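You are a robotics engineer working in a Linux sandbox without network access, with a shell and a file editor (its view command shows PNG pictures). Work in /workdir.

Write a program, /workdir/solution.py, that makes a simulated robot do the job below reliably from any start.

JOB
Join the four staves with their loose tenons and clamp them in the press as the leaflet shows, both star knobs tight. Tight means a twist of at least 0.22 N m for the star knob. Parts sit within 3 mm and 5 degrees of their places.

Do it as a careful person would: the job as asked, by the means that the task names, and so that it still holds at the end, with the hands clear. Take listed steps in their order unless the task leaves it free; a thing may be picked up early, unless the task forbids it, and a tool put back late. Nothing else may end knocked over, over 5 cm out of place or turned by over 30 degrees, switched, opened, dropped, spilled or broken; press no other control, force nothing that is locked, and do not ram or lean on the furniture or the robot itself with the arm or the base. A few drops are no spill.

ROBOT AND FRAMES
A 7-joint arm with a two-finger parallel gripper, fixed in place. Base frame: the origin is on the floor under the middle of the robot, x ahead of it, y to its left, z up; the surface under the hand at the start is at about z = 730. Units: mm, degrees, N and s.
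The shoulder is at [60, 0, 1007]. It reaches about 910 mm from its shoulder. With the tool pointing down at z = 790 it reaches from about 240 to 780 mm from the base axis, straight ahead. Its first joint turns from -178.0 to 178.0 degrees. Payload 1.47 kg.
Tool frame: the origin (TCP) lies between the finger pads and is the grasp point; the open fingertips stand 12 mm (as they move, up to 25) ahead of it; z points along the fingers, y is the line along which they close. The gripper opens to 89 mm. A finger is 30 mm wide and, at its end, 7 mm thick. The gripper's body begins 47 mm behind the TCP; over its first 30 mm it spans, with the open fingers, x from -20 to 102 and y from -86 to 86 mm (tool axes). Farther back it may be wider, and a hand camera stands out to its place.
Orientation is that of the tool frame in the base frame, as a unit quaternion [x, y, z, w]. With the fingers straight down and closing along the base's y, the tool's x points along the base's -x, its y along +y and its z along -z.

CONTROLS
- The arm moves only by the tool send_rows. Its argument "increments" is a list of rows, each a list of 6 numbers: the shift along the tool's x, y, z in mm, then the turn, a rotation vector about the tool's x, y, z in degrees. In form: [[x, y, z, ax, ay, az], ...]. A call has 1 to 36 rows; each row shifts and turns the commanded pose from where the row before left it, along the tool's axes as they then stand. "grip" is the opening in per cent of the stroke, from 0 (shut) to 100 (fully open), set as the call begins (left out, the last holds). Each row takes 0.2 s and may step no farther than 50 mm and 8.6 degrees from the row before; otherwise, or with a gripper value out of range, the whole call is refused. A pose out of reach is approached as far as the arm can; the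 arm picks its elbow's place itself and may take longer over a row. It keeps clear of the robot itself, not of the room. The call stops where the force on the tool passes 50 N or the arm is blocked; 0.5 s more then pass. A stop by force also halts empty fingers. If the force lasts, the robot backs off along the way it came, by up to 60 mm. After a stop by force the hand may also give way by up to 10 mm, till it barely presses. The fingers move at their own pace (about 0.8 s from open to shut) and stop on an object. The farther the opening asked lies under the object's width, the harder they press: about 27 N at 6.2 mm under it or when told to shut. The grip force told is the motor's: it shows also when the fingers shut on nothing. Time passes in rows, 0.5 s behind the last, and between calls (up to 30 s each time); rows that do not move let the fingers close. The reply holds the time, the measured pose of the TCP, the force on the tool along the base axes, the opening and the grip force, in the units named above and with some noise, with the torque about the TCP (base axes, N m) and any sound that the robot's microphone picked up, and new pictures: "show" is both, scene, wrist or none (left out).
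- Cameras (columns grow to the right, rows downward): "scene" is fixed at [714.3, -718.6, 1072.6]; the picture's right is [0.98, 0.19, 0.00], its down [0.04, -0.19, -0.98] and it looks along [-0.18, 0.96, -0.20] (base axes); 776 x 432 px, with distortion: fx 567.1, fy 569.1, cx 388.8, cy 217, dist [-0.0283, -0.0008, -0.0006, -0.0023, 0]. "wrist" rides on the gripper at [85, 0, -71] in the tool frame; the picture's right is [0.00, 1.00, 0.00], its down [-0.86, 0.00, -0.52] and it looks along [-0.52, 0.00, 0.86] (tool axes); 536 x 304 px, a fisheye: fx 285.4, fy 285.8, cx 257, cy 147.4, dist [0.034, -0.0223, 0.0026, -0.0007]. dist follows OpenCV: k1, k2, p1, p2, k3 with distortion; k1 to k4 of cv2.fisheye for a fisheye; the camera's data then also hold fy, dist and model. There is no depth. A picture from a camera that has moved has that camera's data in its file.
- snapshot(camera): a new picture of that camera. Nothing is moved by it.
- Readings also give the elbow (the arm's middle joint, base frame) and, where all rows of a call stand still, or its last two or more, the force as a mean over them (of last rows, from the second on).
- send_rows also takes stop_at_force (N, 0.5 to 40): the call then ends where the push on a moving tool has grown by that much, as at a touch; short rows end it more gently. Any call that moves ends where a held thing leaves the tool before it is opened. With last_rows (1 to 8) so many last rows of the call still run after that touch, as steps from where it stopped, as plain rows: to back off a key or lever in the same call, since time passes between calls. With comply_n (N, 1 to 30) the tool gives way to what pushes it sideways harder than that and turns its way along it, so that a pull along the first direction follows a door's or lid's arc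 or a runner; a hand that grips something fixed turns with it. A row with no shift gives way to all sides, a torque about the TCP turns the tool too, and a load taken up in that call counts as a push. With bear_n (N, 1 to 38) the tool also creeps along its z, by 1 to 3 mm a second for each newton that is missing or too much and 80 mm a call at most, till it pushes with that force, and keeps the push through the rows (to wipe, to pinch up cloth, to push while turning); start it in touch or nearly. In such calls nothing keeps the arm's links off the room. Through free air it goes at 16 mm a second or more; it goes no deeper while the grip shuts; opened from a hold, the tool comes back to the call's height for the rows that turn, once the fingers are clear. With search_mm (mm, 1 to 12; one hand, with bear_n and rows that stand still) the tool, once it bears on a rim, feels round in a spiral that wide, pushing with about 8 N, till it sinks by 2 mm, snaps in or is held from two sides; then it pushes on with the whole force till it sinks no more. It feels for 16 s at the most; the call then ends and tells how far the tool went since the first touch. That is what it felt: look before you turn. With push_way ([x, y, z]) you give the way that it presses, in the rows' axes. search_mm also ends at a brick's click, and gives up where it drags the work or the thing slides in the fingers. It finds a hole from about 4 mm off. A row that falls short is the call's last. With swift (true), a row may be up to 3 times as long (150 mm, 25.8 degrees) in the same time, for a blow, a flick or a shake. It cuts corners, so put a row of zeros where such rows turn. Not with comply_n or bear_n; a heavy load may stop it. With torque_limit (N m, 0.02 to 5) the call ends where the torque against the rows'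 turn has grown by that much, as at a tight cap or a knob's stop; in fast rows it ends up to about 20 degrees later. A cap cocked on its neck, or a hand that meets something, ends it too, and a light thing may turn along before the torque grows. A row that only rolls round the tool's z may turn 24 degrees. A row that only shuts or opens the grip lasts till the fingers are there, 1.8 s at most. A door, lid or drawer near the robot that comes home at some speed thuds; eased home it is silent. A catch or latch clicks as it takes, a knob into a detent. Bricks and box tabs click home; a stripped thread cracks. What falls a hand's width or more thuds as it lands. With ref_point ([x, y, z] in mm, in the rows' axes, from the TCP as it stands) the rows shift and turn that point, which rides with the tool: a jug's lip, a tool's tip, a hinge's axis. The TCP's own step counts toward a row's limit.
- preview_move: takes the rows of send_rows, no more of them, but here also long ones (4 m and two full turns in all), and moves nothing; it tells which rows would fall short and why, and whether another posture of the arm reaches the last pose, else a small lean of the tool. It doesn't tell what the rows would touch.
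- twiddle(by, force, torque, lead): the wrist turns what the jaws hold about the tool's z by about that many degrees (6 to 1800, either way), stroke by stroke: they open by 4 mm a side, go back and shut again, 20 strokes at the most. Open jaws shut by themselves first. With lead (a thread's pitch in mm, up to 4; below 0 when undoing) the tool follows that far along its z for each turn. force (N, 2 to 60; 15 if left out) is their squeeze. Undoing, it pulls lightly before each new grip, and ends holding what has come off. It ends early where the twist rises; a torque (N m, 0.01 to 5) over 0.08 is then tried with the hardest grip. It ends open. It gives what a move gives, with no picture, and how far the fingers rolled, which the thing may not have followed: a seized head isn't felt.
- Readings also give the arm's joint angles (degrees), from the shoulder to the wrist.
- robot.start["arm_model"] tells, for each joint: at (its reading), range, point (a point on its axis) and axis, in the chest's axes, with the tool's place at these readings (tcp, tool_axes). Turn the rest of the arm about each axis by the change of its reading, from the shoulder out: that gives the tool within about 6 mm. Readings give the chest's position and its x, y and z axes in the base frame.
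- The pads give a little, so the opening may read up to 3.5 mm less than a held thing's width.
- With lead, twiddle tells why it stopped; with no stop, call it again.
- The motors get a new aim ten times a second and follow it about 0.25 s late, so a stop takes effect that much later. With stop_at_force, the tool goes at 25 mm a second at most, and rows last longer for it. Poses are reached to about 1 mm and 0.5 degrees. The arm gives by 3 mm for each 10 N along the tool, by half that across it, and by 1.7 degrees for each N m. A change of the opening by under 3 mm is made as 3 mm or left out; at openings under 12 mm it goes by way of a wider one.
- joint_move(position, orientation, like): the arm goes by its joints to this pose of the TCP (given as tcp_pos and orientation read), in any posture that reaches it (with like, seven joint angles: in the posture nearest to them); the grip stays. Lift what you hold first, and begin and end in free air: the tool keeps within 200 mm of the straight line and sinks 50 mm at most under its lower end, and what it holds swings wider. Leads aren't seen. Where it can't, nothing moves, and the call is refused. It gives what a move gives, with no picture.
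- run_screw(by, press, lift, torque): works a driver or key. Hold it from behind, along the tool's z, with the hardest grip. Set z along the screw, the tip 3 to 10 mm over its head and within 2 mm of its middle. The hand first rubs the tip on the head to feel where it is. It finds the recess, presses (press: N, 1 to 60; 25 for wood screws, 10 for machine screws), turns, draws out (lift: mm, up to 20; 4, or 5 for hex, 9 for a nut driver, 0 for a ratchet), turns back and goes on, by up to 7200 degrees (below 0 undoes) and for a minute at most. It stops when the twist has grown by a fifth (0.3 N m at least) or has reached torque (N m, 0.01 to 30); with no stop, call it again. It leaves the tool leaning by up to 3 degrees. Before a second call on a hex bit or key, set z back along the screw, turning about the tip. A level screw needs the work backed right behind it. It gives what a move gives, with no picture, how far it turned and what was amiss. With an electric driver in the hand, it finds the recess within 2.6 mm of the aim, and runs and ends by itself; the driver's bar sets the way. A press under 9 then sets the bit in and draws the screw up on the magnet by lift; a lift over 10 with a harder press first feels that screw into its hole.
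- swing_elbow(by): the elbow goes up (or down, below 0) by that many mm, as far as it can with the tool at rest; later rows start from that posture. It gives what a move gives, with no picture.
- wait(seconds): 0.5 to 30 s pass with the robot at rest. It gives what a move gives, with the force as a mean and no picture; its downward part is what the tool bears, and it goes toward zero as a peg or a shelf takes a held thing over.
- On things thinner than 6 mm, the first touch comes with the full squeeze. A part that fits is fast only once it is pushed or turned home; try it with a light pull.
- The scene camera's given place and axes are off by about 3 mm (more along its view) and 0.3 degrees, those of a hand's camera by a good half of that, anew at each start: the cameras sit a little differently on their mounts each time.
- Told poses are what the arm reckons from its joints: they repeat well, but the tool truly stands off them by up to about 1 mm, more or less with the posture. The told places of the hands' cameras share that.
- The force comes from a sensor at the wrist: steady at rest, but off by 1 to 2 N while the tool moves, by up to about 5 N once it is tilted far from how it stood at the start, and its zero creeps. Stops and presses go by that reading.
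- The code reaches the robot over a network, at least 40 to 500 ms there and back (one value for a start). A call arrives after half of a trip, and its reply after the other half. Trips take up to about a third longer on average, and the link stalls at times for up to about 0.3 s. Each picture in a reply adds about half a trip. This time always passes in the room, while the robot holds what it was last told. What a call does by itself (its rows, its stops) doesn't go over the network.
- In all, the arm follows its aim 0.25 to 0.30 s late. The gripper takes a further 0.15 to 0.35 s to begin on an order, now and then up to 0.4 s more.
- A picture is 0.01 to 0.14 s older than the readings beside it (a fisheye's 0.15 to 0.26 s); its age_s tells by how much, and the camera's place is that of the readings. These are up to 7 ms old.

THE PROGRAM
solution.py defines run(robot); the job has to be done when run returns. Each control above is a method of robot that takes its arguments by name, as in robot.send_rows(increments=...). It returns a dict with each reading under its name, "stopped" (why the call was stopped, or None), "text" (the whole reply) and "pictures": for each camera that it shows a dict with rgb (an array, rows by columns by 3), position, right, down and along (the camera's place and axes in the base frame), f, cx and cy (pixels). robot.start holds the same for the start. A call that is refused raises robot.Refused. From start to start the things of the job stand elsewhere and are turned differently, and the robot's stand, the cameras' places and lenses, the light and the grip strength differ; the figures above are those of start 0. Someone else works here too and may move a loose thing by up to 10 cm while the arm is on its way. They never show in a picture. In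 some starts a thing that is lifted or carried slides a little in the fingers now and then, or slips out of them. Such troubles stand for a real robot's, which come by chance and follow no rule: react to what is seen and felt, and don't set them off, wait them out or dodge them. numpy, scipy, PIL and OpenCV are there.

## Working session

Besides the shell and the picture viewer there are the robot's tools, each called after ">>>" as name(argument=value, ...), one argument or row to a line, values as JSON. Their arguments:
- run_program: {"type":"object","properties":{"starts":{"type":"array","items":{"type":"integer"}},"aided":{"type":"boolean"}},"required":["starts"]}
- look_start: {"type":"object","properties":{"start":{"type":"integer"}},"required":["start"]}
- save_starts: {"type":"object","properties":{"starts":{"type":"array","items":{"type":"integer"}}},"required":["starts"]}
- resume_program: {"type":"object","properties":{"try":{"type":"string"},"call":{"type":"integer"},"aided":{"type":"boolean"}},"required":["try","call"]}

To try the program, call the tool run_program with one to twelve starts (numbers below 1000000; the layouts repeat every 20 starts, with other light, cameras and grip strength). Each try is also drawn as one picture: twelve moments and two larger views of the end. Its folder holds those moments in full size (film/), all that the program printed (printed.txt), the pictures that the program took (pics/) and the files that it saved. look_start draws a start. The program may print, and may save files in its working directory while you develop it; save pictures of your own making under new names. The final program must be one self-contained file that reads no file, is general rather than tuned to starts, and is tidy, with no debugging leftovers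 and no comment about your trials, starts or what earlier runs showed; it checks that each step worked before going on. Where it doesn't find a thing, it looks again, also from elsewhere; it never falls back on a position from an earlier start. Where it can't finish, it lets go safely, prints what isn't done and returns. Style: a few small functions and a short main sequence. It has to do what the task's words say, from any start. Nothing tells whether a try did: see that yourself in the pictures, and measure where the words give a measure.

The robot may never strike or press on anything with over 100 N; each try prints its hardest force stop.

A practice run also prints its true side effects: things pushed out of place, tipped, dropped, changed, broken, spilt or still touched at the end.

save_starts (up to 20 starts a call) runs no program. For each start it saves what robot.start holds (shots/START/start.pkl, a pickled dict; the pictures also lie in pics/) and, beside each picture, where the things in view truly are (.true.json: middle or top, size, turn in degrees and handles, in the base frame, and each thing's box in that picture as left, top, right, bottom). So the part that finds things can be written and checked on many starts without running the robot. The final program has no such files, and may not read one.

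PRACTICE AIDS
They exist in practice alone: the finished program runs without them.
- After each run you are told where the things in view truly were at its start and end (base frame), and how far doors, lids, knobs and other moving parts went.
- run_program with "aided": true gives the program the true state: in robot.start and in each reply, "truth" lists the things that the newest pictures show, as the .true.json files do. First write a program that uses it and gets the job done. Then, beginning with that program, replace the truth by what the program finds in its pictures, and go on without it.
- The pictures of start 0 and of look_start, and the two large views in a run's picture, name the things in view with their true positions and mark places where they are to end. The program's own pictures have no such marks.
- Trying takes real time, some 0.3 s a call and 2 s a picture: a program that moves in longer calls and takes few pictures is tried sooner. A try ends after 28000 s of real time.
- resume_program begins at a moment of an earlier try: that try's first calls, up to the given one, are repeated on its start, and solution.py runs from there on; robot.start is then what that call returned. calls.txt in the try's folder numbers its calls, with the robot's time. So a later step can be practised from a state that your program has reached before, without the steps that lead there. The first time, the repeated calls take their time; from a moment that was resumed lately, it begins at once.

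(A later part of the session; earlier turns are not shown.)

```bash
cd /workdir; cat src/f_plan.py src/g_look.py
```

```text
# ---------------------------------------------------------------- planning grasps

TRAVEL_HEIGHT = 1025
STRAIGHT_LIFT, HOVER, LOOKOUT = 30, 60, 90
RELEASE = 14
# The ways to put a part down, as (pitch, roll), the handiest first. From a lean it drops flat.
POSTURES = {"spacer": [(0, 0), (35, 0), (90, 0)], "knob": [(0, 0), (10, 0), (48, 0), (90, 0)],
            "bar": [(0, 0), (0, 51), (0, 90)], "tenon": [(0, 0), (0, 90)], "stave": [(0, 0), (90, 0), (0, 90)]}


class Grasp(NamedTuple):
    """hold is the tool's pose in the frame of the face it comes from; the jaws close along that frame's y."""
    cost: float
    face: np.ndarray
    hold: np.ndarray
    width: float
    opening: float


@cache
def grasps(shape):
    """The ways to take a part between the fingers, the plainest first."""
    if shape.round:
        faces, leans = product((0, 2), range(0, 360, 30)), (0, 10, -10, 20, -20, 30, -30, 45, 55, 65, -65, 80, -80)
        ways = [*product(leans, (0,), (0,), (1, 0.7)), *product(leans[:3], (7, -7), (0,), (1, 0.7)),
                *product(leans[-2:], (0,), (12, -12), (1,))]
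    elif shape.long:
        faces, leans = product(range(4), (0, 180)), (0, 8, -8, 16, -16, 24, 32, 45)
        ways = list(product(leans, (0, 20, 40), (0, 8, -8), (1,)))
    else:
        faces, leans = [*product((0, 2), (0, 180)), *product((1, 3), (90, 270))], (0, 8, -8, 16, -16, 24, 32, 45, 55, 62)
        ways = list(product(leans, (0, 9), (0,), (1,)))
    found = []
    for quarter, twist in faces:
        face = shape.face(quarter) @ frame(yaw=twist)
        _, width, thickness = np.ptp(apply(inv(face), shape.points()), axis=0).round()
        for lean, shift, roll, depth in ways:
            side, beyond = -1 if lean < 0 else 1, max(15 - abs(lean) / 3, 4 - abs(lean) / 9)
            bite = shape.bite * depth + (shape.height - shape.wall) * (quarter == 2)
            corner = frame(side * beyond + shift, 0, -min(bite, thickness - 1), roll=roll)
            hold = corner @ frame(pitch=180 + lean) @ frame(15 * side, 0, -fingertip(width))
            cost = abs(lean) / 4 + 25 * abs(shift) / shape.length + abs(roll) + 20 * (1 - depth)
            cost += 30 * (shape.round and width > shape.width + 2)
            found += [Grasp(cost, face, hold, width, width + 22), Grasp(cost + 4, face, hold, width, width + 11)]
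    return sorted(found, key=lambda grasp: grasp.cost)


def settled(face, hold):
    """The tool's pose in the part's frame, once the jaws have centred the part and turned its sides flat."""
    return face @ frame(hold[0, 3], 0, hold[2, 3], pitch=np.degrees(np.arctan2(hold[0, 2], hold[2, 2])))


def alike(part, pose):
    """A pose of a part, and the others that will do as well."""
    sides = [pose, pose @ part.shape.face(2)] if part.name in EITHER_WAY_UP else [pose]
    return [side @ frame(yaw=yaw) for side in sides for yaw in range(0, 360, 30 if part.shape.round else 180)]


def resting_poses(part, things):
    """For each posture of a part, its poses on the freest spots of the mat in easy reach.

    Chance has a say in their order, so that a part which still lies awkwardly is turned another way next time.
    """
    mat, shape = things[0], part.shape
    places = apply(mat.pose, lattice((-380, 380), (-110, 110), (0, 0), spacing=20)[::2])
    strain = np.abs(norm((places - SHOULDER)[:, :2], axis=1) - 470) / 8
    for pitch, roll in POSTURES.get(part.name, POSTURES["stave"]):
        poses = []
        for yaw in range(0, 1 if shape.round and not pitch else 360, 30):
            pose = set_down(shape, frame(yaw=heading(mat.pose[:, 0]) + yaw, pitch=pitch, roll=roll), 0)
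            points = places[:, None] + apply(pose, shape.points()[::7])
            free = room(points.reshape(-1, 3), things[1:], 1).reshape(len(places), -1).min(1)
            ease = np.where(free > 12, np.minimum(free, 100) - strain, -np.inf)
            poses.append((ease.max() + np.random.uniform(0, 30), frame(*places[ease.argmax()]) @ pose))
        poses.sort(key=score_of, reverse=True)
        yield [same for ease, pose in poses if ease > -np.inf for same in alike(part, pose)]


def drawn_in(arm, pose):
    """The pose, moved toward the robot as far as it takes to reach it and to keep well off the walls."""
    inward = unit((SHOULDER - pose[:3, 3])[:2])
    poses = (frame(*inward * shift) @ pose for shift in range(0, 300, 20))
    clear = (near for near in poses if room(apply(near, hand_points(STROKE)), arm.walls, 0.4).min() > 30)
    return next((near for near in clear if arm.solve(near) is not None), pose)


def way_up(arm, tool, load):
    """Poses that lead from the tool's up to where hand and load clear everything on the table."""
    rise = TRAVEL_HEIGHT - apply(tool, np.r_[hand_points(0), load])[:, 2].min()
    heights = [STRAIGHT_LIFT, *np.linspace(HOVER, max(rise, HOVER), 5)]
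    return [raised(tool, STRAIGHT_LIFT)] + [drawn_in(arm, raised(tool, height)) for height in heights]


def crowding(arm, tool, points, things):
    """How close things come to the arm and to points that ride on the tool; infinite if there is no room."""
    points = apply(tool, points)
    if points[:, 2].min() < TABLE_HEIGHT - 3 or (angles := arm.solve(tool)) is None:
        return np.inf
    joints = arm.chain(angles)[1]
    limbs = np.r_[np.linspace(joints[3], joints[5], 8), np.linspace(joints[6], apply(tool, np.array([0, 0, -247])), 4)]
    from_robot = norm((points - SHOULDER)[:, :2], axis=1).min() - 80
    from_walls = room(points, arm.walls, 1).min() - 8
    gap = min(room(points, things).min(), room(limbs, things + arm.walls, 1).min() - 58, from_robot, from_walls)
    return np.inf if gap < 2 else max(0, 30 / gap - 3) + max(0, 52 - angles[3]) / 4


def awkwardness(arm, tool, opening, part, hold, things):
    """The cost of taking or leaving a part with the tool at a pose, the way up from there included."""
    hand = hand_points(opening)
    cost = crowding(arm, tool, hand, things)
    if cost < np.inf:
        load = apply(inv(hold), part.shape.points())
        loaded = hand if part.shape.round or part.name == "bar" else np.r_[hand, load]
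        cost += max(crowding(arm, pose, loaded if index > 2 else hand, things) for index, pose in enumerate(way_up(arm, tool, load)))
    return cost


def slants(poses, hold):
    """For each pose of a part, the cost of the tool's slant: it should point down, with its jaws closing level."""
    _, across, down, _ = (np.reshape(poses, (-1, 4, 4))[:, 2] @ hold).T
    lean = np.degrees(np.arccos(np.clip(-down, -1, 1)))
    return np.where((lean < 72) & (np.abs(across) < 0.7), 40 * np.abs(across) + np.maximum(lean - 45, 0), np.inf).round()


def easiest_goal(arm, part, hold, width, goals, things):
    """(cost, pose) of the goal at which a held part is left most easily."""
    best = np.inf, None
    for slant, goal in sorted(zip(slants(goals, hold), goals), key=score_of)[:30]:
        if slant + 0.5 < score_of(best):
            best = min(best, (slant + awkwardness(arm, goal @ hold, width + RELEASE, part, hold, things), goal), key=score_of)
    return best


def easiest_grasp(arm, part, goals, things, limit=120):
    """The grasp with which a part is best taken and brought to one of the goals; None if none costs less than the limit."""
    best = None
    for grasp in grasps(part.shape):
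        hold, held = grasp.face @ grasp.hold, settled(grasp.face, grasp.hold)
        cost, least_more = grasp.cost + slants(part.pose, hold)[0], slants(goals, held).min(initial=np.inf)
        if cost + least_more < limit:
            cost += awkwardness(arm, part.pose @ hold, grasp.opening, part, hold, things)
        if cost + least_more < limit:
            cost += score_of(easiest_goal(arm, part, held, grasp.width, goals, things))
            if cost < limit:
                limit, best = cost, grasp
    return best


# ---------------------------------------------------------------- looking around

LOOSE = ["block", "walnut", "maple", "cherry", "bar", "beech", "spacer", "spacer", "knob", "knob"]
SEEN, SURE = 0.33, 0.55
LIFTS = (0, 22, 44)


def named(things, name):
    return next(thing for thing in things if thing.name == name)


def besides(things, thing):
    return [other for other in things if other is not thing and other.base is not thing]


def place_at(things, thing, pose):
    """Note where a thing is now; what sits in or on it has gone along."""
    riders = [rider for rider in things if rider.base is thing]
    if riders and pose[:3, 0] @ thing.pose[:3, 0] < 0:
        pose = pose @ frame(yaw=180)
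    for rider in riders:
        rider.pose = pose @ inv(thing.pose) @ rider.pose
    thing.pose = pose


def with_riders(things, thing):
    """A thing's shape, partly hidden by whatever sits in or on it."""
    shape = thing.shape.joined(*((rider.shape, inv(thing.pose) @ rider.pose) for rider in things if rider.base is thing))
    shape.edges = thing.shape.edges
    return shape


def correct(views, things, thing):
    """Take a thing's exact pose from a close look. Returns whether it was seen where expected."""
    met, pose = refit(views, with_riders(things, thing), thing.pose)
    if there := met > SEEN and apart(pose, thing.pose) < 8:
        place_at(things, thing, pose)
    return there


def look_down(arm, azimuth, radius):
    low = frame(*SHOULDER[:2], 900, azimuth) @ frame(np.clip(radius, 330, 610), yaw=-90, pitch=210)
    arm.swing(way_up(arm, low, arm.load())[-1])
    return arm.look()


def sweep(arm, radius):
    """Views along an arc over the table, to both sides as far as the mat and the arm go."""
    views, start = [], heading(arm.pose[:3, 3] - SHOULDER)
    step = -20 if start > 0 else 20
    for azimuths in (np.arange(start, 6 * step, step), np.arange(start - step, -6 * step, -step)):
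        with suppress(Trouble):
            for azimuth in azimuths:
                views.append(look_down(arm, azimuth, radius))
                if not views[-1].shows_mat and any(view.shows_mat for view in views):
                    break
    return views


def look_at(arm, pose, sides=(40, -100)):
    """Views of a place from above, taken so far to its sides."""
    offset = pose[:2, 3] - SHOULDER[:2]
    return [look_down(arm, heading(offset) + np.degrees(side / max(330, norm(offset))), norm(offset)) for side in sides]


def seek(arm, name, others, views, met, pose):
    """The pose of a thing, given the best match so far. While in doubt, look closer, then over the whole table."""
    for radius in (560, 400, None):
        if met < SURE and pose is not None:
            views += look_at(arm, pose)
            met, pose = find(views[-2:], name, others, pose, LIFTS)
        if met < SURE and radius:
            views += sweep(arm, radius)
            met, pose = find(views, name, others, None, LIFTS)
    expect(met > SEEN, f"the {name} is nowhere to be seen")
    return pose


def locate(arm, things, thing):
    """Look at a thing where it was, and for it if it has gone. Of a stave, also see which way up it is."""
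    others, shape, views = besides(things, thing), thing.shape, look_at(arm, thing.pose)
    match = (0, None) if shape.round else refit(views, with_riders(things, thing), thing.pose)
    if score_of(match) < SURE:
        match = max(match, find(views, thing.name, others, thing.pose), key=score_of)
    pose = seek(arm, thing.name, others, views, *match)
    if thing.name in STAVES:
        if abs(pose[2, 2]) < 0.5:
            views += [view for side in (170, -170) for view in look_at(arm, pose @ frame(z=side), (-30,))]
        if darkness_of_holes(views, shape, pose @ shape.face(2)) > darkness_of_holes(views, shape, pose) + 0.05:
            pose = pose @ shape.face(2)
    place_at(things, thing, pose)
    return views


def calibrate(arm, press):
    """Find how the camera sits on its mount from views of the press from both ends, far and near."""
    views, spread = [], [5, 5, 2, 0.01, 0.01, 2, 3, 3, 3, 0.3, 0.3, 0.3]

    def adjust():
        met, pose, correction = fit(views, press.shape, press.pose, spread, (20, 16, 12, 8, 6, 4, 3, 2, 2, 2))
        expect(met > SURE, "the views of the press do not agree")
        return pose, correction

    for end in (press.pose, press.pose @ frame(yaw=180)):
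        high, level, low = end @ frame(30, 0, 268, pitch=210), end @ frame(0, 0, 268, pitch=180), end @ frame(0, 0, 100, pitch=180)
        if arm.solve(low) is not None:
            for pose in (high, level):
                arm.swing(drawn_in(arm, pose))
                views.append(arm.look())
            adjust()
            arm.go(low)
            views.append(arm.look())
            arm.go(drawn_in(arm, level))
    expect(views, "the press is out of reach")
    press.pose, correction = adjust()
    arm.mount = arm.mount @ correction
    return correction


def survey(arm, things):
    """Find everything on the table."""
    views = sweep(arm, 500)
    mat = find_mat(views)
    things[:], arm.walls = [mat, *find_leaflet(views, mat)], [Thing("sill", mat.pose @ SILL_FROM_MAT)]
    for name in ["press"] + LOOSE:
        things.append(Thing(name, seek(arm, name, things, views, *find(views, name, things))))
        if name == "press":
            correction = calibrate(arm, things[-1])
            for view in views:
                view.camera = view.camera @ correction
            mat.pose[2, 3] = things[-1].pose[2, 3] - things[-1].shape.height
            mat.pose = refit(views, mat.shape, mat.pose)[1]
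    block = named(things, "block")
    things += [Thing("tenon", block.pose @ socket, block) for socket in SOCKETS]


def locate_press(arm, things):
    """Look for the press around where it was. Returns the views."""
    press = named(things, "press")
    views, shape = look_at(arm, press.pose, (130, -170)), with_riders(things, press)
    match = refit(views, shape, press.pose)
    if score_of(match) < SURE:
        guesses = (press.pose @ frame(x, y, yaw=yaw) for x, y, yaw in product(range(-100, 101, 25), range(-110, 111, 11), (-4, 4)))
        rough = best_of(fit(views, shape, guess, [15, 8, 0.1, 0.001, 0.001, 4], (12, 8, 5, 3)) for guess in guesses)
        match = refit(views, shape, rough)
    expect(score_of(match) > SEEN, "the press is nowhere to be seen")
    place_at(things, press, match[1])
    return views


def watch_press(arm, things):
    """See from beside the press, past whatever is in the hand, where exactly it stands. Returns the views."""
    press, poses = named(things, "press"), []
    for end in (press.pose, press.pose @ frame(yaw=180)):
        aside = -130 * np.sign(end[:2, 1] @ end[:2, 3])
        poses.append(way_up(arm, end @ frame(-70, aside, pitch=180), arm.load())[-1])
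    arm.swing(min(poses, key=lambda pose: (arm.solve(pose) is None, -pose[:3, 0] @ arm.pose[:3, 0])))
    views = [arm.look()]
    return views if correct(views, things, press) else locate_press(arm, things)
```

```bash
cd /workdir; cat src/h_work.py; cat tmp/dev.py tmp/x4.py tmp/lib.py tmp/p6.py
```

```text
# ---------------------------------------------------------------- handling the parts

NUDGES = np.array(sorted(product(range(-2, 3), range(-2, 3), (0, 1, -1)), key=norm)[:31]) * [1.2, 0.9, 0.4]
THREAD_PITCH, THREAD_TRAVEL = 1.25, 7.5
CLOSING_TORQUE = 0.35
FAR_OUT = 770


def descend(arm, tool, **options):
    """Come down from the travelling height to hover over a pose of the tool."""
    way, hover = way_up(arm, tool, arm.load()), drawn_in(arm, raised(tool, HOVER if arm.part else LOOKOUT))
    if arm.part and arm.part.shape.long and arm.pose[:3, 2] @ tool[:3, 2] < 0.8:
        arm.go(drawn_in(arm, raised(arm.pose, HOVER)))
    arm.swing(way[-1])
    arm.go(*(pose for pose in way[-2::-1] if pose[2, 3] > hover[2, 3]), hover, **options)


def ascend(arm):
    if apply(arm.pose, np.r_[hand_points(0), arm.load()])[:, 2].min() < TRAVEL_HEIGHT - 20:
        arm.go(*way_up(arm, arm.pose, arm.load()))


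def close_on(arm, things, part, grasp):
    """Check the part's place from close by, and shut the fingers on it. Returns the tool's pose in its frame."""
    descend(arm, part.pose @ grasp.face @ grasp.hold, grip=100 * grasp.opening / STROKE)
    landmark = part.base if part.name == "tenon" and part.base else part
    expect(correct([arm.look()], things, landmark), f"the {landmark.name} is not where it was seen")
    tool = part.pose @ grasp.face @ grasp.hold
    arm.go(*way_up(arm, tool, arm.load())[2::-1])
    arm.glide(tool, step=5, stop_at_force=8)
    expect(apart(arm.pose, tool) < 3, f"the fingers were held up over the {part.name}")
    arm.grip(0)
    expect(0.8 * grasp.width - 1 < arm.opening < grasp.width + 3, f"the fingers did not close on the {part.name} properly")
    return settled(grasp.face, inv(part.pose @ grasp.face) @ arm.pose)


def take(arm, things, part, grasp):
    arm.hold, arm.part = close_on(arm, things, part, grasp), part
    arm.glide(raised(arm.pose, 20), step=7)
    ascend(arm)
    part.base = None


def carry(arm, things, goals):
    """Bring the held part over the handiest of some goals. Returns that goal, or None if the hand fits at none."""
    part = arm.part
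    goal = easiest_goal(arm, part, arm.hold, round(arm.opening), goals, besides(things, part))[1]
    if goal is not None:
        part.pose = goal
        descend(arm, goal @ arm.hold)
    return goal


def let_go(arm):
    """Open the fingers, draw them back and rise until the part shows below them."""
    arm.part = None
    arm.grip(arm.opening + RELEASE)
    back = arm.pose @ frame(z=-25)
    arm.go(back, *way_up(arm, back, arm.load())[:3])


def set_aside(arm, things):
    """Put the held part down on the mat, in the handiest posture that the hold allows."""
    part = arm.part
    expect(any(carry(arm, things, goals) is not None for goals in resting_poses(part, besides(things, part))),
           f"there is no place to put the {part.name} down")
    arm.glide(raised(part.pose @ arm.hold, -6), step=4, stop_at_force=5)
    let_go(arm)
    ascend(arm)


def touch(arm, tool, start, end, force):
    """Lower the held part gently, between two heights of the tool over a pose. Returns the height at which it rests."""
    above = raised(tool, start)
    arm.glide(raised(arm.pose, max(0, (above - arm.pose)[2, 3])), above, step=2.5)
    arm.glide(raised(tool, end), step=1.5, stop_at_force=force)
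    return (arm.pose - tool)[2, 3]


def feel_round(arm):
    """Bear down on the held part and move it round until it sinks."""
    arm.send([STILL] * 3, bear_n=10, search_mm=4, push_way=(-arm.pose[2, :3]).tolist())
    arm.aim = arm.pose


def find_way_in(arm, goal, rim):
    """Try at and around a goal until the held part sinks past the rim. Returns whether it did.

    The bar is touched more lightly than it takes to tip it in the fingers: tipped, it would lock on a rod.
    """
    tips = arm.part.name == "bar"
    for count, (x, y, yaw) in enumerate(NUDGES):
        height = touch(arm, goal @ frame(x, y, yaw=yaw) @ arm.hold, rim + 5, rim - 7, 1.5 if tips else 2.5)
        if height < rim - 5.5 and not (tips and arm.stopped):
            return True
        if count % 7 == 6 and len(arm.part.shape.holes_below) < 2:
            feel_round(arm)
            if (arm.pose - goal @ arm.hold)[2, 3] < rim - 5:
                return True
    return False


def push_home(arm, level):
    """Push the held part on until the tool is down to a level, working it loose where it sticks."""
    for attempt in range(7):
        gap = arm.pose[2, 3] - level
        if gap > 3 and attempt in (2, 4, 5):
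            feel_round(arm)
        elif gap > 1.5:
            arm.glide(raised(arm.pose, -gap - 1), step=2, stop_at_force=5)
    expect(arm.pose[2, 3] - level < 4, f"the {arm.part.name} did not go all the way in")


def seat(arm, goal, depth):
    """Feel how high the rim of the held part's place is, find the way in and push the part home."""
    tool = goal @ arm.hold
    rim = touch(arm, tool @ frame(y=6), depth + 12, depth - 10, 2.5)
    if abs(rim - depth) > 2.5:
        rim = touch(arm, tool @ frame(y=6), rim + 5, depth - 10, 7)
    expect(rim > depth - 9 and find_way_in(arm, goal, rim), f"the {arm.part.name} found no way in")
    push_home(arm, tool[2, 3] + rim - depth)


def goal_of(things, step):
    return named(things, step.landmark).pose @ frame(step.x, 0, step.z)


def confirm(views, things, part, step):
    """Whether a part is seen in its place in the press; if so, it belongs to the press from now on."""
    press, goal = named(things, "press"), goal_of(things, step)
    if part.name == "knob":
        goal = frame(*goal[:3, 3], heading(part.pose[:, 0]))
    met, pose = refit(views, part.shape, goal)
    if fills_hole(views, goal) if part.name == "tenon" else met > SEEN and apart(pose, goal) < 3.5:
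        part.pose, part.base = goal, press
    return part.base is press


def install(arm, things, part, step):
    """Fit the held part, let go of it and see that it sits in its place."""
    views = watch_press(arm, things)
    goal = carry(arm, things, alike(part, goal_of(things, step)))
    expect(goal is not None, f"the hand cannot bring the {part.name} to its place")
    turn = inv(goal_of(things, step)) @ goal
    correct(views + [arm.look()], things, named(things, step.landmark))
    seat(arm, goal_of(things, step) @ turn, step.depth)
    let_go(arm)
    views = [arm.look()]
    ascend(arm)
    expect(confirm(views, things, part, step), f"the {part.name} does not sit in its place")


def rearrange(arm, things, part):
    """Move a part that lies awkwardly, so that it lies handier. If it is hemmed in, move a neighbour instead."""
    points = apply(part.pose, part.shape.points())
    loose = [(room(points, [thing], 1).min(), thing) for thing in things if thing.shape.bite and not thing.base and thing is not part]
    for thing in [part] + [thing for gap, thing in sorted(loose, key=score_of) if gap < 70]:
        if thing is not part:
            locate(arm, things, thing)
        others = besides(things, thing)
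        for goals in resting_poses(thing, others):
            if grasp := easiest_grasp(arm, thing, goals, others):
                take(arm, things, thing, grasp)
                return set_aside(arm, things)
    raise Trouble(f"the hand cannot get at the {part.name}")


def draw_near(arm, things):
    """Fetch the parts that lie far out, while the arm still gets past the press to them."""
    for part in things:
        if part.shape.bite and not part.base and norm((part.pose[:3, 3] - SHOULDER)[:2]) > FAR_OUT:
            locate(arm, things, part)
            rearrange(arm, things, part)


def assemble(arm, things, step):
    """Fetch the part of a step and fit it."""
    press = named(things, "press")
    loose = [thing for thing in things if thing.name == step.part and thing.base is not press]
    part = min(loose, key=lambda thing: apart(thing.pose, goal_of(things, step)))
    if apart(part.pose, goal_of(things, step)) < 45:
        locate_press(arm, things)
        if confirm(look_at(arm, part.pose), things, part, step):
            return
    for _ in range(5):
        if not part.base or not fills_hole(locate(arm, things, part.base), part.pose):
            part.base = None
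            locate(arm, things, part)
        goals = alike(part, goal_of(things, step)) if abs(part.pose[2, 2]) > 0.96 or not part.shape.round else []
        if grasp := easiest_grasp(arm, part, goals, besides(things, part), 40):
            take(arm, things, part, grasp)
            return install(arm, things, part, step)
        rearrange(arm, things, part)
    raise Trouble(f"the {part.name} does not come to lie handily")


def stroke(arm, knob, hold, travel):
    """Turn the gripped knob as far as the wrist goes, or down by so much. Returns whether it came tight."""
    start = arm.angles[6]
    count = 3 * min(int((170 - start) / 60), 1 + int(6 * travel / THREAD_PITCH))
    rows = [[0, 0, 1, 0, 0, 0]] + [[0, 0, THREAD_PITCH / 18, 0, 0, 20]] * count + [[0, 0, -1, 0, 0, 0], STILL]
    arm.send(rows, torque_limit=CLOSING_TORQUE)
    arm.aim, sunk = arm.pose, THREAD_PITCH * (arm.angles[6] - start) / 360
    knob.pose = frame(*knob.pose[:3, 3] - [0, 0, sunk], heading((arm.pose @ inv(hold))[:, 0]))
    return "torque" in arm.stopped


def screw_down(arm, things, step, travel):
    """Turn a knob until it is so far down its rod, or tight. Returns whether it is tight, and how far down it is."""
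    watch_press(arm, things)
    goal = goal_of(things, step)
    knob = min((thing for thing in things if thing.name == "knob"), key=lambda thing: apart(thing.pose, goal))
    plain = [(arm.solve(knob.pose @ grasp.face @ grasp.hold), grasp) for grasp in grasps(knob.shape) if grasp.cost == 0]
    hold = close_on(arm, things, knob, min(plain, key=lambda pair: np.inf if pair[0] is None else pair[0][6])[1])
    first, wrist, level = arm.pose, arm.angles[6], knob.pose[2, 3]
    while not (tight := stroke(arm, knob, hold, travel - (goal - knob.pose)[2, 3])) and (goal - knob.pose)[2, 3] < travel:
        arm.grip(knob.shape.length + RELEASE)
        arm.send([[0, 0, 0, 0, 0, -20]] * round((arm.angles[6] - wrist) / 20) + [STILL])
        arm.aim = arm.pose
        arm.go(raised(first, knob.pose[2, 3] - level))
        arm.grip(0)
    if not tight:
        arm.glide(raised(arm.pose, 4), step=1, stop_at_force=3)
    on_thread, down = bool(arm.stopped), (goal - knob.pose)[2, 3]
    arm.grip(knob.shape.length + RELEASE)
    ascend(arm)
    if not on_thread:
        knob.pose = raised(knob.pose, down)
        raise Trouble("a knob has not taken its thread")
    return tight, down


def run_down(arm, things, step):
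    """Bring a knob nearly onto its spacer, so that tightening the other one cannot lever the bar up."""
    screw_down(arm, things, step, THREAD_TRAVEL - 1)


def tighten(arm, things, step):
    tight, down = screw_down(arm, things, step, THREAD_TRAVEL + 3)
    expect(tight and down > THREAD_TRAVEL - 3, "a knob is not down and tight")


def free_hand(arm, things):
    """Bring the hand up, empty; a part that it holds is put down on the mat."""
    if arm.squeezing and not arm.part:
        arm.grip(arm.opening + RELEASE)
    ascend(arm)
    if arm.part:
        set_aside(arm, things)


def persevere(arm, things, task, *details):
    """Carry out a task, taking it up again after trouble. Returns whether it is done."""
    for _ in range(8):
        try:
            free_hand(arm, things)
            task(arm, things, *details)
            return True
        except Exception as trouble:
            print(trouble)
            arm.aim = arm.pose
    with suppress(Exception):
        free_hand(arm, things)
    return False


def run(robot):
    arm, things = Arm(robot), []
    left, right = CLAMP[-2:]
    tasks = [(survey,), *((assemble, step) for step in BOARD), (draw_near,), *((assemble, step) for step in CLAMP),
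             (run_down, right), *((tighten, step) for step in (left, right) * 2)]
    while tasks and persevere(arm, things, *tasks[0]):
        tasks.pop(0)
    for task, *steps in tasks:
        print("not done:", task.__name__, *(step.part for step in steps))


# ================================================================ DEV ONLY
import pickle, time, traceback, builtins
np.set_printoptions(precision=1, suppress=True, linewidth=200)
_LOG = open("log.txt", "w")
_NAME = {'walnut stave':'walnut','maple stave':'maple','cherry stave':'cherry','beech stave':'beech','clamp bar':'bar','nylon spacer':'spacer','star knob':'knob','panel press':'press','tenon block':'block','loose tenon':'tenon'}
class _S: arm = None; things = None; n = 0; truth = None; call = 0; t = 0; depth = 0
def log(*a): builtins.print(*a, file=_LOG, flush=True)
def print(*a): log("PRINT", *a)
def _p(pose): return f"{pose[:3,3]} y{heading(pose[:,0]):.1f} t{tilt(pose):.1f}"
def _true(name, pose):
    c = apply(pose, np.array([0, 0, -SHAPES[name].height / 2]))
    ts = [t for t in _S.truth or [] if _NAME.get(t['name']) == name]
    if not ts: return "T-"
    t = min(ts, key=lambda t: norm(c - t['centre']))
    return f"T{t['centre']} y{t['yaw']} t{t['tilt']} d(local){pose[:3,:3].T @ (t['centre'] - c)}"
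class _Proxy:
    def __init__(s, robot): s._r = robot; s.start = robot.start; s.Refused = robot.Refused; pickle.dump(robot.start, open("start.pkl", "wb"))
    def __getattr__(s, name):
        def call(**k):
            _S.call += 1
            try: o = getattr(s._r, name)(**k)
            except Exception as e: log(_S.call, name, "EXC", e); raise
            if o.get("truth") is not None: _S.truth = o["truth"]
            if name == "snapshot":
                a = _S.arm; pic = dict(o["pictures"][k["camera"]]); pic.update(tool=a.pose, opening=a.opening, truth=o.get("truth"), mount=a.mount, hold=a.hold if a.part else None, held=a.part and a.part.name, tcp=a.pose[:3,3], R=a.pose[:3,:3])
                pickle.dump(pic, open(f"s{_S.call:04d}.pkl", "wb")); log(f"  {_S.call} snap", *([a.part.name, _true(a.part.name, a.pose @ inv(a.hold))] if a.part else []))
            else:
                ex = [l for l in o['text'].split('\n') if l and l.split(':')[0] not in ('time','tcp_pos','orientation','ft_force','moment','opening','finger_force','joint angles','elbow','chest position','chest axes',"joints allow a turn about the tool's z of", "stopped")]
                opts = {x: y for x, y in k.items() if x not in ('increments', 'position', 'orientation', 'like', 'seconds', 'push_way')}
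                err = np.array(o['tcp_pos']) - _S.arm.aim[:3, 3] if _S.arm else ''
                if name != "wait" or ex: log(f"  {_S.call} {name[:4]}{len(k.get('increments', '')) or ''} {opts or ''} t{o['time']:.0f} {o['tcp_pos']} e{err} F{o['ft_force']} M{o['moment']} op{o['opening']} J3 {o['joint angles'][2]} J7 {o['joint angles'][6]}", o['stopped'] or '', *ex)
            return o
        return call
def _wrap(name, say):
    f = globals()[name]
    def g(*a, **k):
        t0 = time.process_time()
        r = f(*a, **k); s = say(r, *a, **k)
        if s: log(f"{name}: {s} ({time.process_time()-t0:.1f}s)")
        return r
    globals()[name] = g
def _enter(name, say):
    f = globals()[name]
    def g(*a, **k):
        log(f"> {name} {say(*a, **k)} @call {_S.call}"); return f(*a, **k)
    globals()[name] = g
_shape_name = lambda shape: next(n for n, s in SHAPES.items() if s.colour is shape.colour)
_find0 = find
def find(*a, **k):
    _S.depth += 1
    try: return _find0(*a, **k)
    finally: _S.depth -= 1
_wrap("find", lambda r, views, name, *a: f"{name} " + ("None" if r[1] is None else f"met {r[0]:.2f} " + _p(r[1]) + " " + _true(name, r[1])))
_wrap("refit", lambda r, views, shape, guess: not _S.depth and f"{_shape_name(shape)} met {r[0]:.2f} {_p(r[1])} moved {to_row(inv(guess) @ r[1])[[0,1,2,5]]} {_true(_shape_name(shape), r[1])}")
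_wrap("easiest_grasp", lambda r, arm, part, *a: "None" if r is None else f"cost {r.cost:.1f} face {r.face[:3,2].round()} lean {180-tilt(r.hold):.0f} at {r.hold[:3,3]} open {r.opening:.0f}")
_wrap("calibrate", lambda r, arm, press: f"{to_row(r).round(2).tolist()} {_p(press.pose)} {_true('press', press.pose)}")
_wrap("darkness_of_holes", lambda r, *a: abs(r) < 0.1 and f"{r:.2f}")
_enter("locate", lambda arm, things, thing: thing.name)
_enter("seat", lambda arm, goal, depth: f"{arm.part.name} tool goal {(goal @ arm.hold)[:3,3]}")
_wrap("touch", lambda r, arm, tool, *a, **k: f"{r:.1f} off {to_row(inv(tool) @ arm.pose)[[0,1,5]]}")
_enter("set_aside", lambda *a: "")
_persevere0 = persevere
def persevere(arm, things, task, *a):
    log(f"==== {task.__name__} {a} @call {_S.call}")
    pickle.dump((arm.mount, [(t.name, t.pose, things.index(t.base) if t.base else None) for t in things]), open(f"state{_S.call:04d}.pkl", "wb"))
    return _persevere0(arm, things, task, *a)
_init0 = Arm.__init__
def _init(s, robot): _init0(s, robot); _S.arm = s
Arm.__init__ = _init
_run0 = run
def run(robot):
    try: _run0(_Proxy(robot)); log("END")
    except Exception as e: log(traceback.format_exc()); builtins.print("CRASH", _S.call, repr(e))

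# ---- forced drops
_rng = np.random.default_rng()
_todo = {_rng.choice(["walnut", "maple", "cherry", "beech"]), _rng.choice(["maple", "cherry", "bar", "bar"]), "tenon", "spacer", "knob"}
_skip = {"tenon": _rng.integers(6), "spacer": _rng.integers(2), "knob": _rng.integers(2)}
_take0 = take
def take(arm, things, part, grasp):
    import sys as _sys
    if part.name not in _todo or _sys._getframe(1).f_code.co_name != "assemble": return _take0(arm, things, part, grasp)
    if _skip.get(part.name, 0) > 0:
        _skip[part.name] -= 1
        return _take0(arm, things, part, grasp)
    _todo.discard(part.name)
    arm.hold, arm.part = close_on(arm, things, part, grasp), part
    arm.glide(raised(arm.pose, 20), step=7)
    if _rng.random() < 0.6:
        h = _rng.uniform(60, 250); log("DROP lift", part.name, round(h))
        arm.go(drawn_in(arm, raised(arm.pose, h)))
    else:
        ascend(arm); part.base = None; f = _rng.uniform(0.1, 0.7); log("DROP carry", part.name, round(f, 2))
        d = (named(things, "press").pose - arm.pose)[:3, 3] * [f, f, 0]
        arm.swing(drawn_in(arm, frame(*d) @ arm.pose))
    w = arm.opening
    arm.glide(arm.pose @ from_row(np.r_[0, 0, 0, _rng.normal(0, 3 if part.shape.long else 8, 3)]))
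    try: arm.glide(frame(*_rng.normal(0, 8, 2), 40) @ arm.pose, step=7, grip=min(100, 100 * (w + 14) / STROKE))
    finally: pass
    arm.grip(0)
    raise Trouble("forced drop did not fall")
import sys,glob; sys.path.insert(0,'/workdir/tmp')
from data import *
exec(''.join(open(f).read() for f in sorted(glob.glob('/workdir/src/[a-z]_*.py'))))
np.set_printoptions(precision=2,suppress=True,linewidth=200)
JOB=BOARD+CLAMP
NAME={'walnut stave':'walnut','maple stave':'maple','cherry stave':'cherry','beech stave':'beech','clamp bar':'bar','nylon spacer':'spacer','star knob':'knob','panel press':'press','tenon block':'block','loose tenon':'tenon','striped board parts board':'mat','striped board leaflet':'leaflet'}
def tpose(t):
    z=782 if t['name']=='panel press' else t['foot_top_z'][1]
    if t['tilt']>10: z=t['centre'][2]
    return frame(*t['centre'][:2],z,t['yaw'])
def toolof(c): return rigid(c['R'],c['tcp'])
def fingers(c):
    w=c['opening']/2; g=np.array(list(product(np.linspace(-17,17,3),(-1,22),np.linspace(-45,15+max(0,(89-2*w)/4),5))))
    return [apply(toolof(c),(g+[0,w,0])*[1,s,1]) for s in(1,-1)]
def camof(c): return rigid(np.transpose([c[k] for k in('right','down','along')]),c['position'])
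def OV(c,hid,mount):
    v=View(c,camof(c)@mount)
    for h in hid: v.hide(h)
    return v
def V(c): return OV(c,fingers(c),np.eye(4))
def draw(c,items,mount=np.eye(4),k=3,crop=None):
    v=OV(c,[],np.eye(4)); im=cv2.resize(c['rgb'],None,fx=k,fy=k,interpolation=cv2.INTER_CUBIC); im=(255*(im/255)**.7).astype(np.uint8)
    for shape,pose in items:
        M=inv(v.camera@mount if norm(mount[:3,3])<20 else c['tool']@mount)@pose; P,T,A,B=shape.edges.transpose(1,0,2); r=P-inv(M)[:3,3]; seen=np.minimum((r*A).sum(1),(r*B).sum(1))<0
        q=(v.pixels(apply(M,P[seen]))+.5)*k-.5
        for x,y in q: cv2.circle(im,(int(x*16),int(y*16)),16,(255,0,0),-1,cv2.LINE_AA,4)
    if crop:
        x,y=q.mean(0).astype(int); im=cv2.getRectSubPix(im,(crop,crop),(float(x),float(y)))
    return im
def save(ims,n=3,f='a'):
    ims=list(ims)
    while len(ims)%n: ims.append(ims[0]*0)
    cv2.imwrite(f'/workdir/tmp/{f}.png',np.vstack([np.hstack(ims[i:i+n]) for i in range(0,len(ims),n)])[:,:,::-1])
_M={}
def mountof(s):
    if s not in _M:
        P0=tpose([t for t in truth(s) if t['name']=='panel press'][0])
        vs=[V(pic(s,n)) for n in('c00','c01','c02','c10','c11','c12')] if s in NEW else [V(c) for c in views(s)]
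        _M[s]=fit(vs,SHAPES['press'],P0,[5,5,2,.01,.01,2,2,2,2,.2,.2,.2] if s in NEW else [.7,.7,.5,.01,.01,.1,2,2,2,.2,.2,.2],(8,6,4,3,2,2,2))[2]
    return _M[s]
def VM(s,c):
    v=V(c); v.camera=v.camera@mountof(s); return v
def snap(run,n): return pickle.load(open(f'/workdir/runs/{run}/s{n:04d}.pkl','rb'))
def snaps(run): return sorted(int(f[-8:-4]) for f in glob.glob(f'/workdir/runs/{run}/s[0-9]*.pkl'))
def state(run,n):
    k=max(int(f[-8:-4]) for f in glob.glob(f'/workdir/runs/{run}/state*.pkl') if int(f[-8:-4])<n)
    mount,L=pickle.load(open(f'/workdir/runs/{run}/state{k:04d}.pkl','rb')); th=[Thing(l[0],l[1]) for l in L]
    for t,l in zip(th,L): t.base=th[l[2]] if l[2] is not None else None
    return th
_RM={}
def runmount(run):
    if run not in _RM:
        ns=snaps(run); m=snap(run,ns[-1])['mount']
        if norm(m[:3,3])<20:
            P=named(state(run,130),'press').pose
            cs=[c for c in(snap(run,n) for n in ns if n<60) if norm(apply(inv(P),c['tool'][:3,3])[:2]*[1,6])<40]
            m0=inv(cs[0]['tool'])@camof(cs[0])
            m=m0@fit([VS(c,m0) for c in cs],SHAPES['press'],P,[5,5,2,.01,.01,2,3,3,3,.3,.3,.3],(8,6,4,3,2,2,2))[2]
        _RM[run]=m
    return _RM[run]
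def VS(c,mount=None,load=True):
    w=c['opening']; finger=lattice((-17,17),(w/2-1,w/2+22),(-45,fingertip(w)+2)); hid=[apply(c['tool'],finger*[1,s,1]) for s in(1,-1)]
    if c['held'] and load: hid.append(apply(c['tool'],apply(inv(c['hold']),SHAPES[c['held']].points())*[1,1.2,1]))
    v=View(c,c['tool']@(c['mount'] if mount is None else mount))
    for h in hid: v.hide(h)
    return v
def tr(c,name,pose):
    ts=[t for t in c['truth'] if NAME.get(t['name'])==name]
    if not ts: return None
    m=apply(pose,np.array([0,0,-SHAPES[name].height/2])); t=min(ts,key=lambda t:norm(m-t['centre']))
    d=pose[:3,:3].T@(t['centre']-m)
    if name=='press': d[2]-=93
    return np.r_[d,(t['yaw']-heading(pose[:,0])+90)%180-90]
from p1 import *
def setup(run,n):
    r=R(); r.start=pickle.load(open(f'/workdir/runs/{run}/start.pkl','rb')); arm=Arm(r)
    things=state(run,n); arm.walls=[Thing('sill',things[0].pose@SILL_FROM_MAT)]
    return arm,things
def why(arm,things,part,lim=60):
    others=besides(things,part); out=[]
    for g in grasps(part.shape):
        hold=g.face@g.hold; tool=part.pose@hold
        if slants(part.pose,hold)[0]==np.inf: continue
        a=arm.solve(tool); P=apply(tool,hand_points(g.opening))
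        if a is None: continue
        line=f'lean {180-tilt(g.hold):.0f} dir {heading(tool[:,2]):.0f} c{g.cost:.0f} s{slants(part.pose,hold)[0]} z{P[:,2].min():.0f} J4 {round(a[3])} J7 {round(a[6])} wall {room(P,arm.walls,1).min():.0f} things {room(P,others).min():.0f} c{crowding(arm,tool,hand_points(g.opening),others):.0f}'
        for w in way_up(arm,tool,np.zeros((0,3))): line+=f' | {apart(w,raised(tool,(w-tool)[2,3])):.0f} {crowding(arm,w,hand_points(g.opening),others):.0f}'
        out.append(line)
    print('\n'.join(out[:lim]))
if __name__=='__main__':
    arm,things=setup('019_start319',410); part=[t for t in things if t.name=='spacer']; part=max(part,key=lambda t:t.pose[0,3]); print(part.pose[:3,3],[(t.name,t.pose[:3,3]) for t in things if t.name in('block','knob','leaflet')])
    why(arm,things,part,30)
```

```bash
cd /workdir/tmp; cat lg.sh lg3.sh ed.py build.py; grep -n "====\|calibrate\|PRINT" ../runs/022_start411/log.txt | head -30; grep -n "====\|calibrate\|PRINT" ../runs/022_start416/log.txt | head -20
```

```text
#!/bin/bash
# lg.sh RUN from to : short log
awk -v a=${2:-0} -v b=${3:-99999} '{ if ($1+0>0) n=$1+0; if (n>=a && n<=b) print }' /workdir/runs/$1/log.txt | grep -v ' snap$' | grep -v ' join ' | grep -v ' wait ' | sed -e 's/np.float64(\([0-9]*\)[.0-9]*)/\1/g' -e 's/mean force.*//' -e 's/ (0.0s)//' -e "s/'//g" -e 's/stopped in row \([0-9]*\): \(.\{28\}\).*/STOP\1 \2/' -e 's/ J3 [-0-9.]*//' -e 's/d(local)/d/' -e 's/  */ /g' -e 's/\[ /[/g' -e 's/, / /g'
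#!/bin/bash
/workdir/tmp/lg.sh $1 $2 $3 | grep -v '^> ' | sed -e 's/\.0 / /g' -e 's/\.0\]/]/g' -e 's/ J7 [-0-9.]*//' -e 's/ M\[[^]]*\]//' -e 's/ ([0-9.]*s)//' -e 's/STOP\([0-9]*\) the force on the tool change/STOP\1/' -e 's/ e\[[^]]*\]//' -e 's/{grip: \([0-9]*\)[.0-9]*}/g\1/'| cut -c1-170
def sub(f,a,b):
    f='/workdir/src/'+f if '/' not in f else f
    s=open(f).read(); assert s.count(a)==1,(f,a,s.count(a)); open(f,'w').write(s.replace(a,b))
def func(f,name,new):
    import re
    f='/workdir/src/'+f; s=open(f).read()
    m=re.search(r'^def '+name+r'\(.*?(?=^\S|\Z)',s[:],re.S|re.M); 
    i=m.start(); j=re.compile(r'^\S',re.M).search(s,s.index('\n',i)+1); j=j.start() if j else len(s)
    open(f,'w').write(s[:i]+(new.strip('\n')+('\n\n\n' if j<len(s) else '\n') if new else '')+s[j:])
import sys,glob
s=''.join(open(f).read() for f in sorted(glob.glob('/workdir/src/[a-z]_*.py')))
for f in sys.argv[1:]: s+=open(f'/workdir/tmp/{f}.py').read()
open('/workdir/solution.py','w').write(s); compile(s,'s','exec'); print(s.count('\n'),'lines')
1:==== survey () @call 0
129:calibrate: [1.2, 0.69, -5.13, -0.22, 0.04, -0.29] [504.6 -61.1 782.3] y-90.3 t0.0 T[505.0, -60.0, 854.0] y-90.0 t0 d(local)[-1.1  0.4 92.7] (0.5s)
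141:==== assemble (Step(part='walnut', landmark='press', x=0, z=30, depth=12),) @call 122
210:==== assemble (Step(part='tenon', landmark='walnut', x=-70, z=15, depth=15),) @call 173
256:==== assemble (Step(part='tenon', landmark='walnut', x=70, z=15, depth=15),) @call 207
320:PRINT the tenon does not sit in its place
564:PRINT the fingers did not close on the tenon properly
699:PRINT the tenon found no way in
732:PRINT the tenon slipped out of the fingers
829:PRINT the tenon is nowhere to be seen
938:PRINT the fingers did not close on the tenon properly
1028:PRINT the tenon does not sit in its place
1043:==== assemble (Step(part='maple', landmark='press', x=0, z=64, depth=15),) @call 850
1067:PRINT the maple slipped out of the fingers
1241:PRINT the maple found no way in
1378:PRINT the maple found no way in
1515:PRINT the maple found no way in
1652:PRINT the maple found no way in
1789:PRINT the maple found no way in
1927:PRINT the maple found no way in
2065:PRINT the maple found no way in
2075:PRINT not done: assemble maple
2076:PRINT not done: assemble tenon
2077:PRINT not done: assemble tenon
2078:PRINT not done: assemble cherry
2079:PRINT not done: assemble tenon
2080:PRINT not done: assemble tenon
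2081:PRINT not done: assemble beech
2082:PRINT not done: draw_near
2083:PRINT not done: assemble bar
1:==== survey () @call 0
50:calibrate: [-2.97, -0.29, 6.37, -0.14, 0.03, 0.21] [434.9 350.  783.3] y-45.2 t0.0 T[435.0, 350.0, 854.0] y-45.0 t0 d(local)[ 0.   0.1 91.7] (0.4s)
62:==== assemble (Step(part='walnut', landmark='press', x=0, z=30, depth=12),) @call 47
87:PRINT the walnut slipped out of the fingers
158:==== assemble (Step(part='tenon', landmark='walnut', x=-70, z=15, depth=15),) @call 117
182:PRINT the tenon slipped out of the fingers
282:PRINT the hand cannot get at the tenon
376:PRINT the fingers did not close on the tenon properly
436:PRINT the tenon is not where it was seen
483:==== assemble (Step(part='tenon', landmark='walnut', x=70, z=15, depth=15),) @call 389
616:PRINT the tenon found no way in
620:PRINT the tenon slipped out of the fingers
685:PRINT the tenon does not sit in its place
786:PRINT the hand cannot get at the tenon
873:PRINT the hand cannot get at the tenon
960:PRINT the hand cannot get at the tenon
1019:PRINT the fingers did not close on the tenon properly
1082:==== assemble (Step(part='maple', landmark='press', x=0, z=64, depth=15),) @call 862
1099:PRINT the fingers were held up over the maple
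1230:PRINT the maple found no way in
```

```bash
cd /workdir/tmp; grep -h "^calibrate" ../runs/02[12]_start*/log.txt | cut -c1-200
```

```text
calibrate: [-1.09, -0.54, 0.33, 0.05, 0.2, 0.15] [455.   40.3 782.2] y-90.0 t0.0 T[455.0, 40.0, 854.0] y-90.0 t0 d(local)[ 0.3 -0.  92.8] (0.3s)
calibrate: [-0.12, -1.12, -1.75, 0.17, 0.16, -0.03] [470.2 314.3 782.3] y-45.1 t0.0 T[470.0, 315.0, 854.0] y-45.0 t0 d(local)[-0.7  0.3 92.7] (0.3s)
calibrate: [0.62, -0.03, -0.74, -0.2, 0.15, 0.02] [505.8 349.5 781.8] y-44.9 t0.0 T[506.0, 350.0, 854.0] y-45.0 t0 d(local)[-0.2  0.5 93.2] (0.3s)
calibrate: [-0.97, 1.85, -0.85, -0.15, 0.16, 0.17] [454.6  40.3 781.5] y-90.0 t0.0 T[455.0, 40.0, 854.0] y-90.0 t0 d(local)[ 0.3  0.4 93.5] (0.3s)
calibrate: [0.62, -3.13, -0.65, 0.06, 0.3, 0.13] [505.4 -60.5 782. ] y-90.2 t0.0 T[505.0, -60.0, 854.0] y-90.0 t0 d(local)[-0.5 -0.4 93. ] (0.3s)
calibrate: [-0.27, 1.65, -0.27, 0.02, 0.04, -0.21] [454.9 140.  780.6] y-89.9 t0.0 T[455.0, 140.0, 854.0] y-90.0 t0 d(local)[-0.   0.1 94.4] (0.3s)
calibrate: [1.43, 1.6, -0.3, -0.13, 0.06, -0.04] [470.3 314.6 783.2] y-44.9 t0.0 T[470.0, 315.0, 854.0] y-45.0 t0 d(local)[-0.5  0.1 91.8] (0.3s)
calibrate: [-0.5, -0.0, -1.22, -0.07, 0.21, -0.04] [ 505.3 -159.3  780.9] y-89.7 t0.0 T[505.0, -160.0, 854.0] y-90.0 t0 d(local)[ 0.7 -0.3 94.1] (0.3s)
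calibrate: [-0.02, -1.51, 3.22, 0.09, -0.03, 0.12] [ 505.1 -109.9  782.3] y-90.0 t0.0 T[505.0, -110.0, 854.0] y-90.0 t0 d(local)[ 0.1 -0.1 92.7] (0.3s)
calibrate: [-1.91, 1.08, 0.85, -0.33, 0.44, -0.18] [539.9 314.3 781.5] y-44.7 t0.0 T[541.0, 315.0, 854.0] y-45.0 t0 d(local)[ 0.3  1.3 93.5] (0.3s)
calibrate: [0.15, -1.53, 2.04, -0.15, -0.06, 0.02] [540.  314.  779.3] y-44.7 t0.0 T[541.0, 315.0, 854.0] y-45.0 t0 d(local)[ 0.   1.4 95.7] (0.3s)
calibrate: [0.17, 0.72, -2.16, -0.02, -0.06, 0.05] [539.8 314.1 781.5] y-44.8 t0.0 T[541.0, 315.0, 854.0] y-45.0 t0 d(local)[ 0.2  1.4 93.5] (0.3s)
calibrate: [-0.22, 1.44, -1.22, -0.02, -0.0, -0.03] [505.6 279.3 782.2] y-45.0 t0.0 T[506.0, 279.0, 854.0] y-45.0 t0 d(local)[ 0.5  0.1 92.8] (0.4s)
calibrate: [-0.94, -0.28, 0.17, 0.04, 0.16, 0.2] [454.9  40.4 782.3] y-90.1 t0.0 T[455.0, 40.0, 854.0] y-90.0 t0 d(local)[ 0.4  0.1 92.7] (0.4s)
calibrate: [-1.54, 0.85, 1.33, -0.04, 0.23, 0.04] [504.3 191.2 783. ] y-90.1 t0.0 T[505.0, 190.0, 854.0] y-90.0 t0 d(local)[ 1.2  0.7 92. ] (0.4s)
calibrate: [2.37, -1.2, 0.14, -0.14, 0.33, 0.18] [506.7 350.2 781.9] y-45.2 t0.0 T[506.0, 350.0, 854.0] y-45.0 t0 d(local)[-0.3 -0.6 93.1] (0.4s)
calibrate: [1.2, 0.69, -5.13, -0.22, 0.04, -0.29] [504.6 -61.1 782.3] y-90.3 t0.0 T[505.0, -60.0, 854.0] y-90.0 t0 d(local)[-1.1  0.4 92.7] (0.5s)
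calibrate: [-1.95, -1.42, -0.43, -0.17, 0.32, -0.34] [399.2 386.  781.9] y-44.6 t0.0 T[400.0, 385.0, 854.0] y-45.0 t0 d(local)[ 1.3 -0.2 93.1] (0.4s)
calibrate: [1.79, -0.22, 2.65, -0.1, 0.03, 0.28] [504.6  -9.4 781.8] y-90.1 t0.0 T[505.0, -10.0, 854.0] y-90.0 t0 d(local)[ 0.6  0.4 93.2] (0.4s)
calibrate: [1.75, 1.23, -0.11, -0.02, 0.26, 0.16] [470.1 385.5 781.7] y-45.1 t0.0 T[470.0, 385.0, 854.0] y-45.0 t0 d(local)[ 0.3 -0.4 93.3] (0.4s)
calibrate: [-2.97, -0.29, 6.37, -0.14, 0.03, 0.21] [434.9 350.  783.3] y-45.2 t0.0 T[435.0, 350.0, 854.0] y-45.0 t0 d(local)[ 0.   0.1 91.7] (0.4s)
calibrate: [-1.3, 0.58, 1.25, -0.1, 0.45, 0.01] [434.5 349.7 782.5] y-45.0 t0.0 T[435.0, 350.0, 854.0] y-45.0 t0 d(local)[ 0.2  0.6 92.5] (0.4s)
calibrate: [-0.45, 0.04, 0.81, 0.01, 0.07, 0.22] [470.1 314.6 783.1] y-44.9 t0.0 T[470.0, 315.0, 854.0] y-45.0 t0 d(local)[-0.4  0.2 91.9] (0.4s)
calibrate: [-1.86, 1.65, 0.28, -0.29, 0.4, -0.15] [540.1 314.1 782.1] y-44.8 t0.0 T[541.0, 315.0, 854.0] y-45.0 t0 d(local)[ 0.   1.3 92.9] (0.4s)
```

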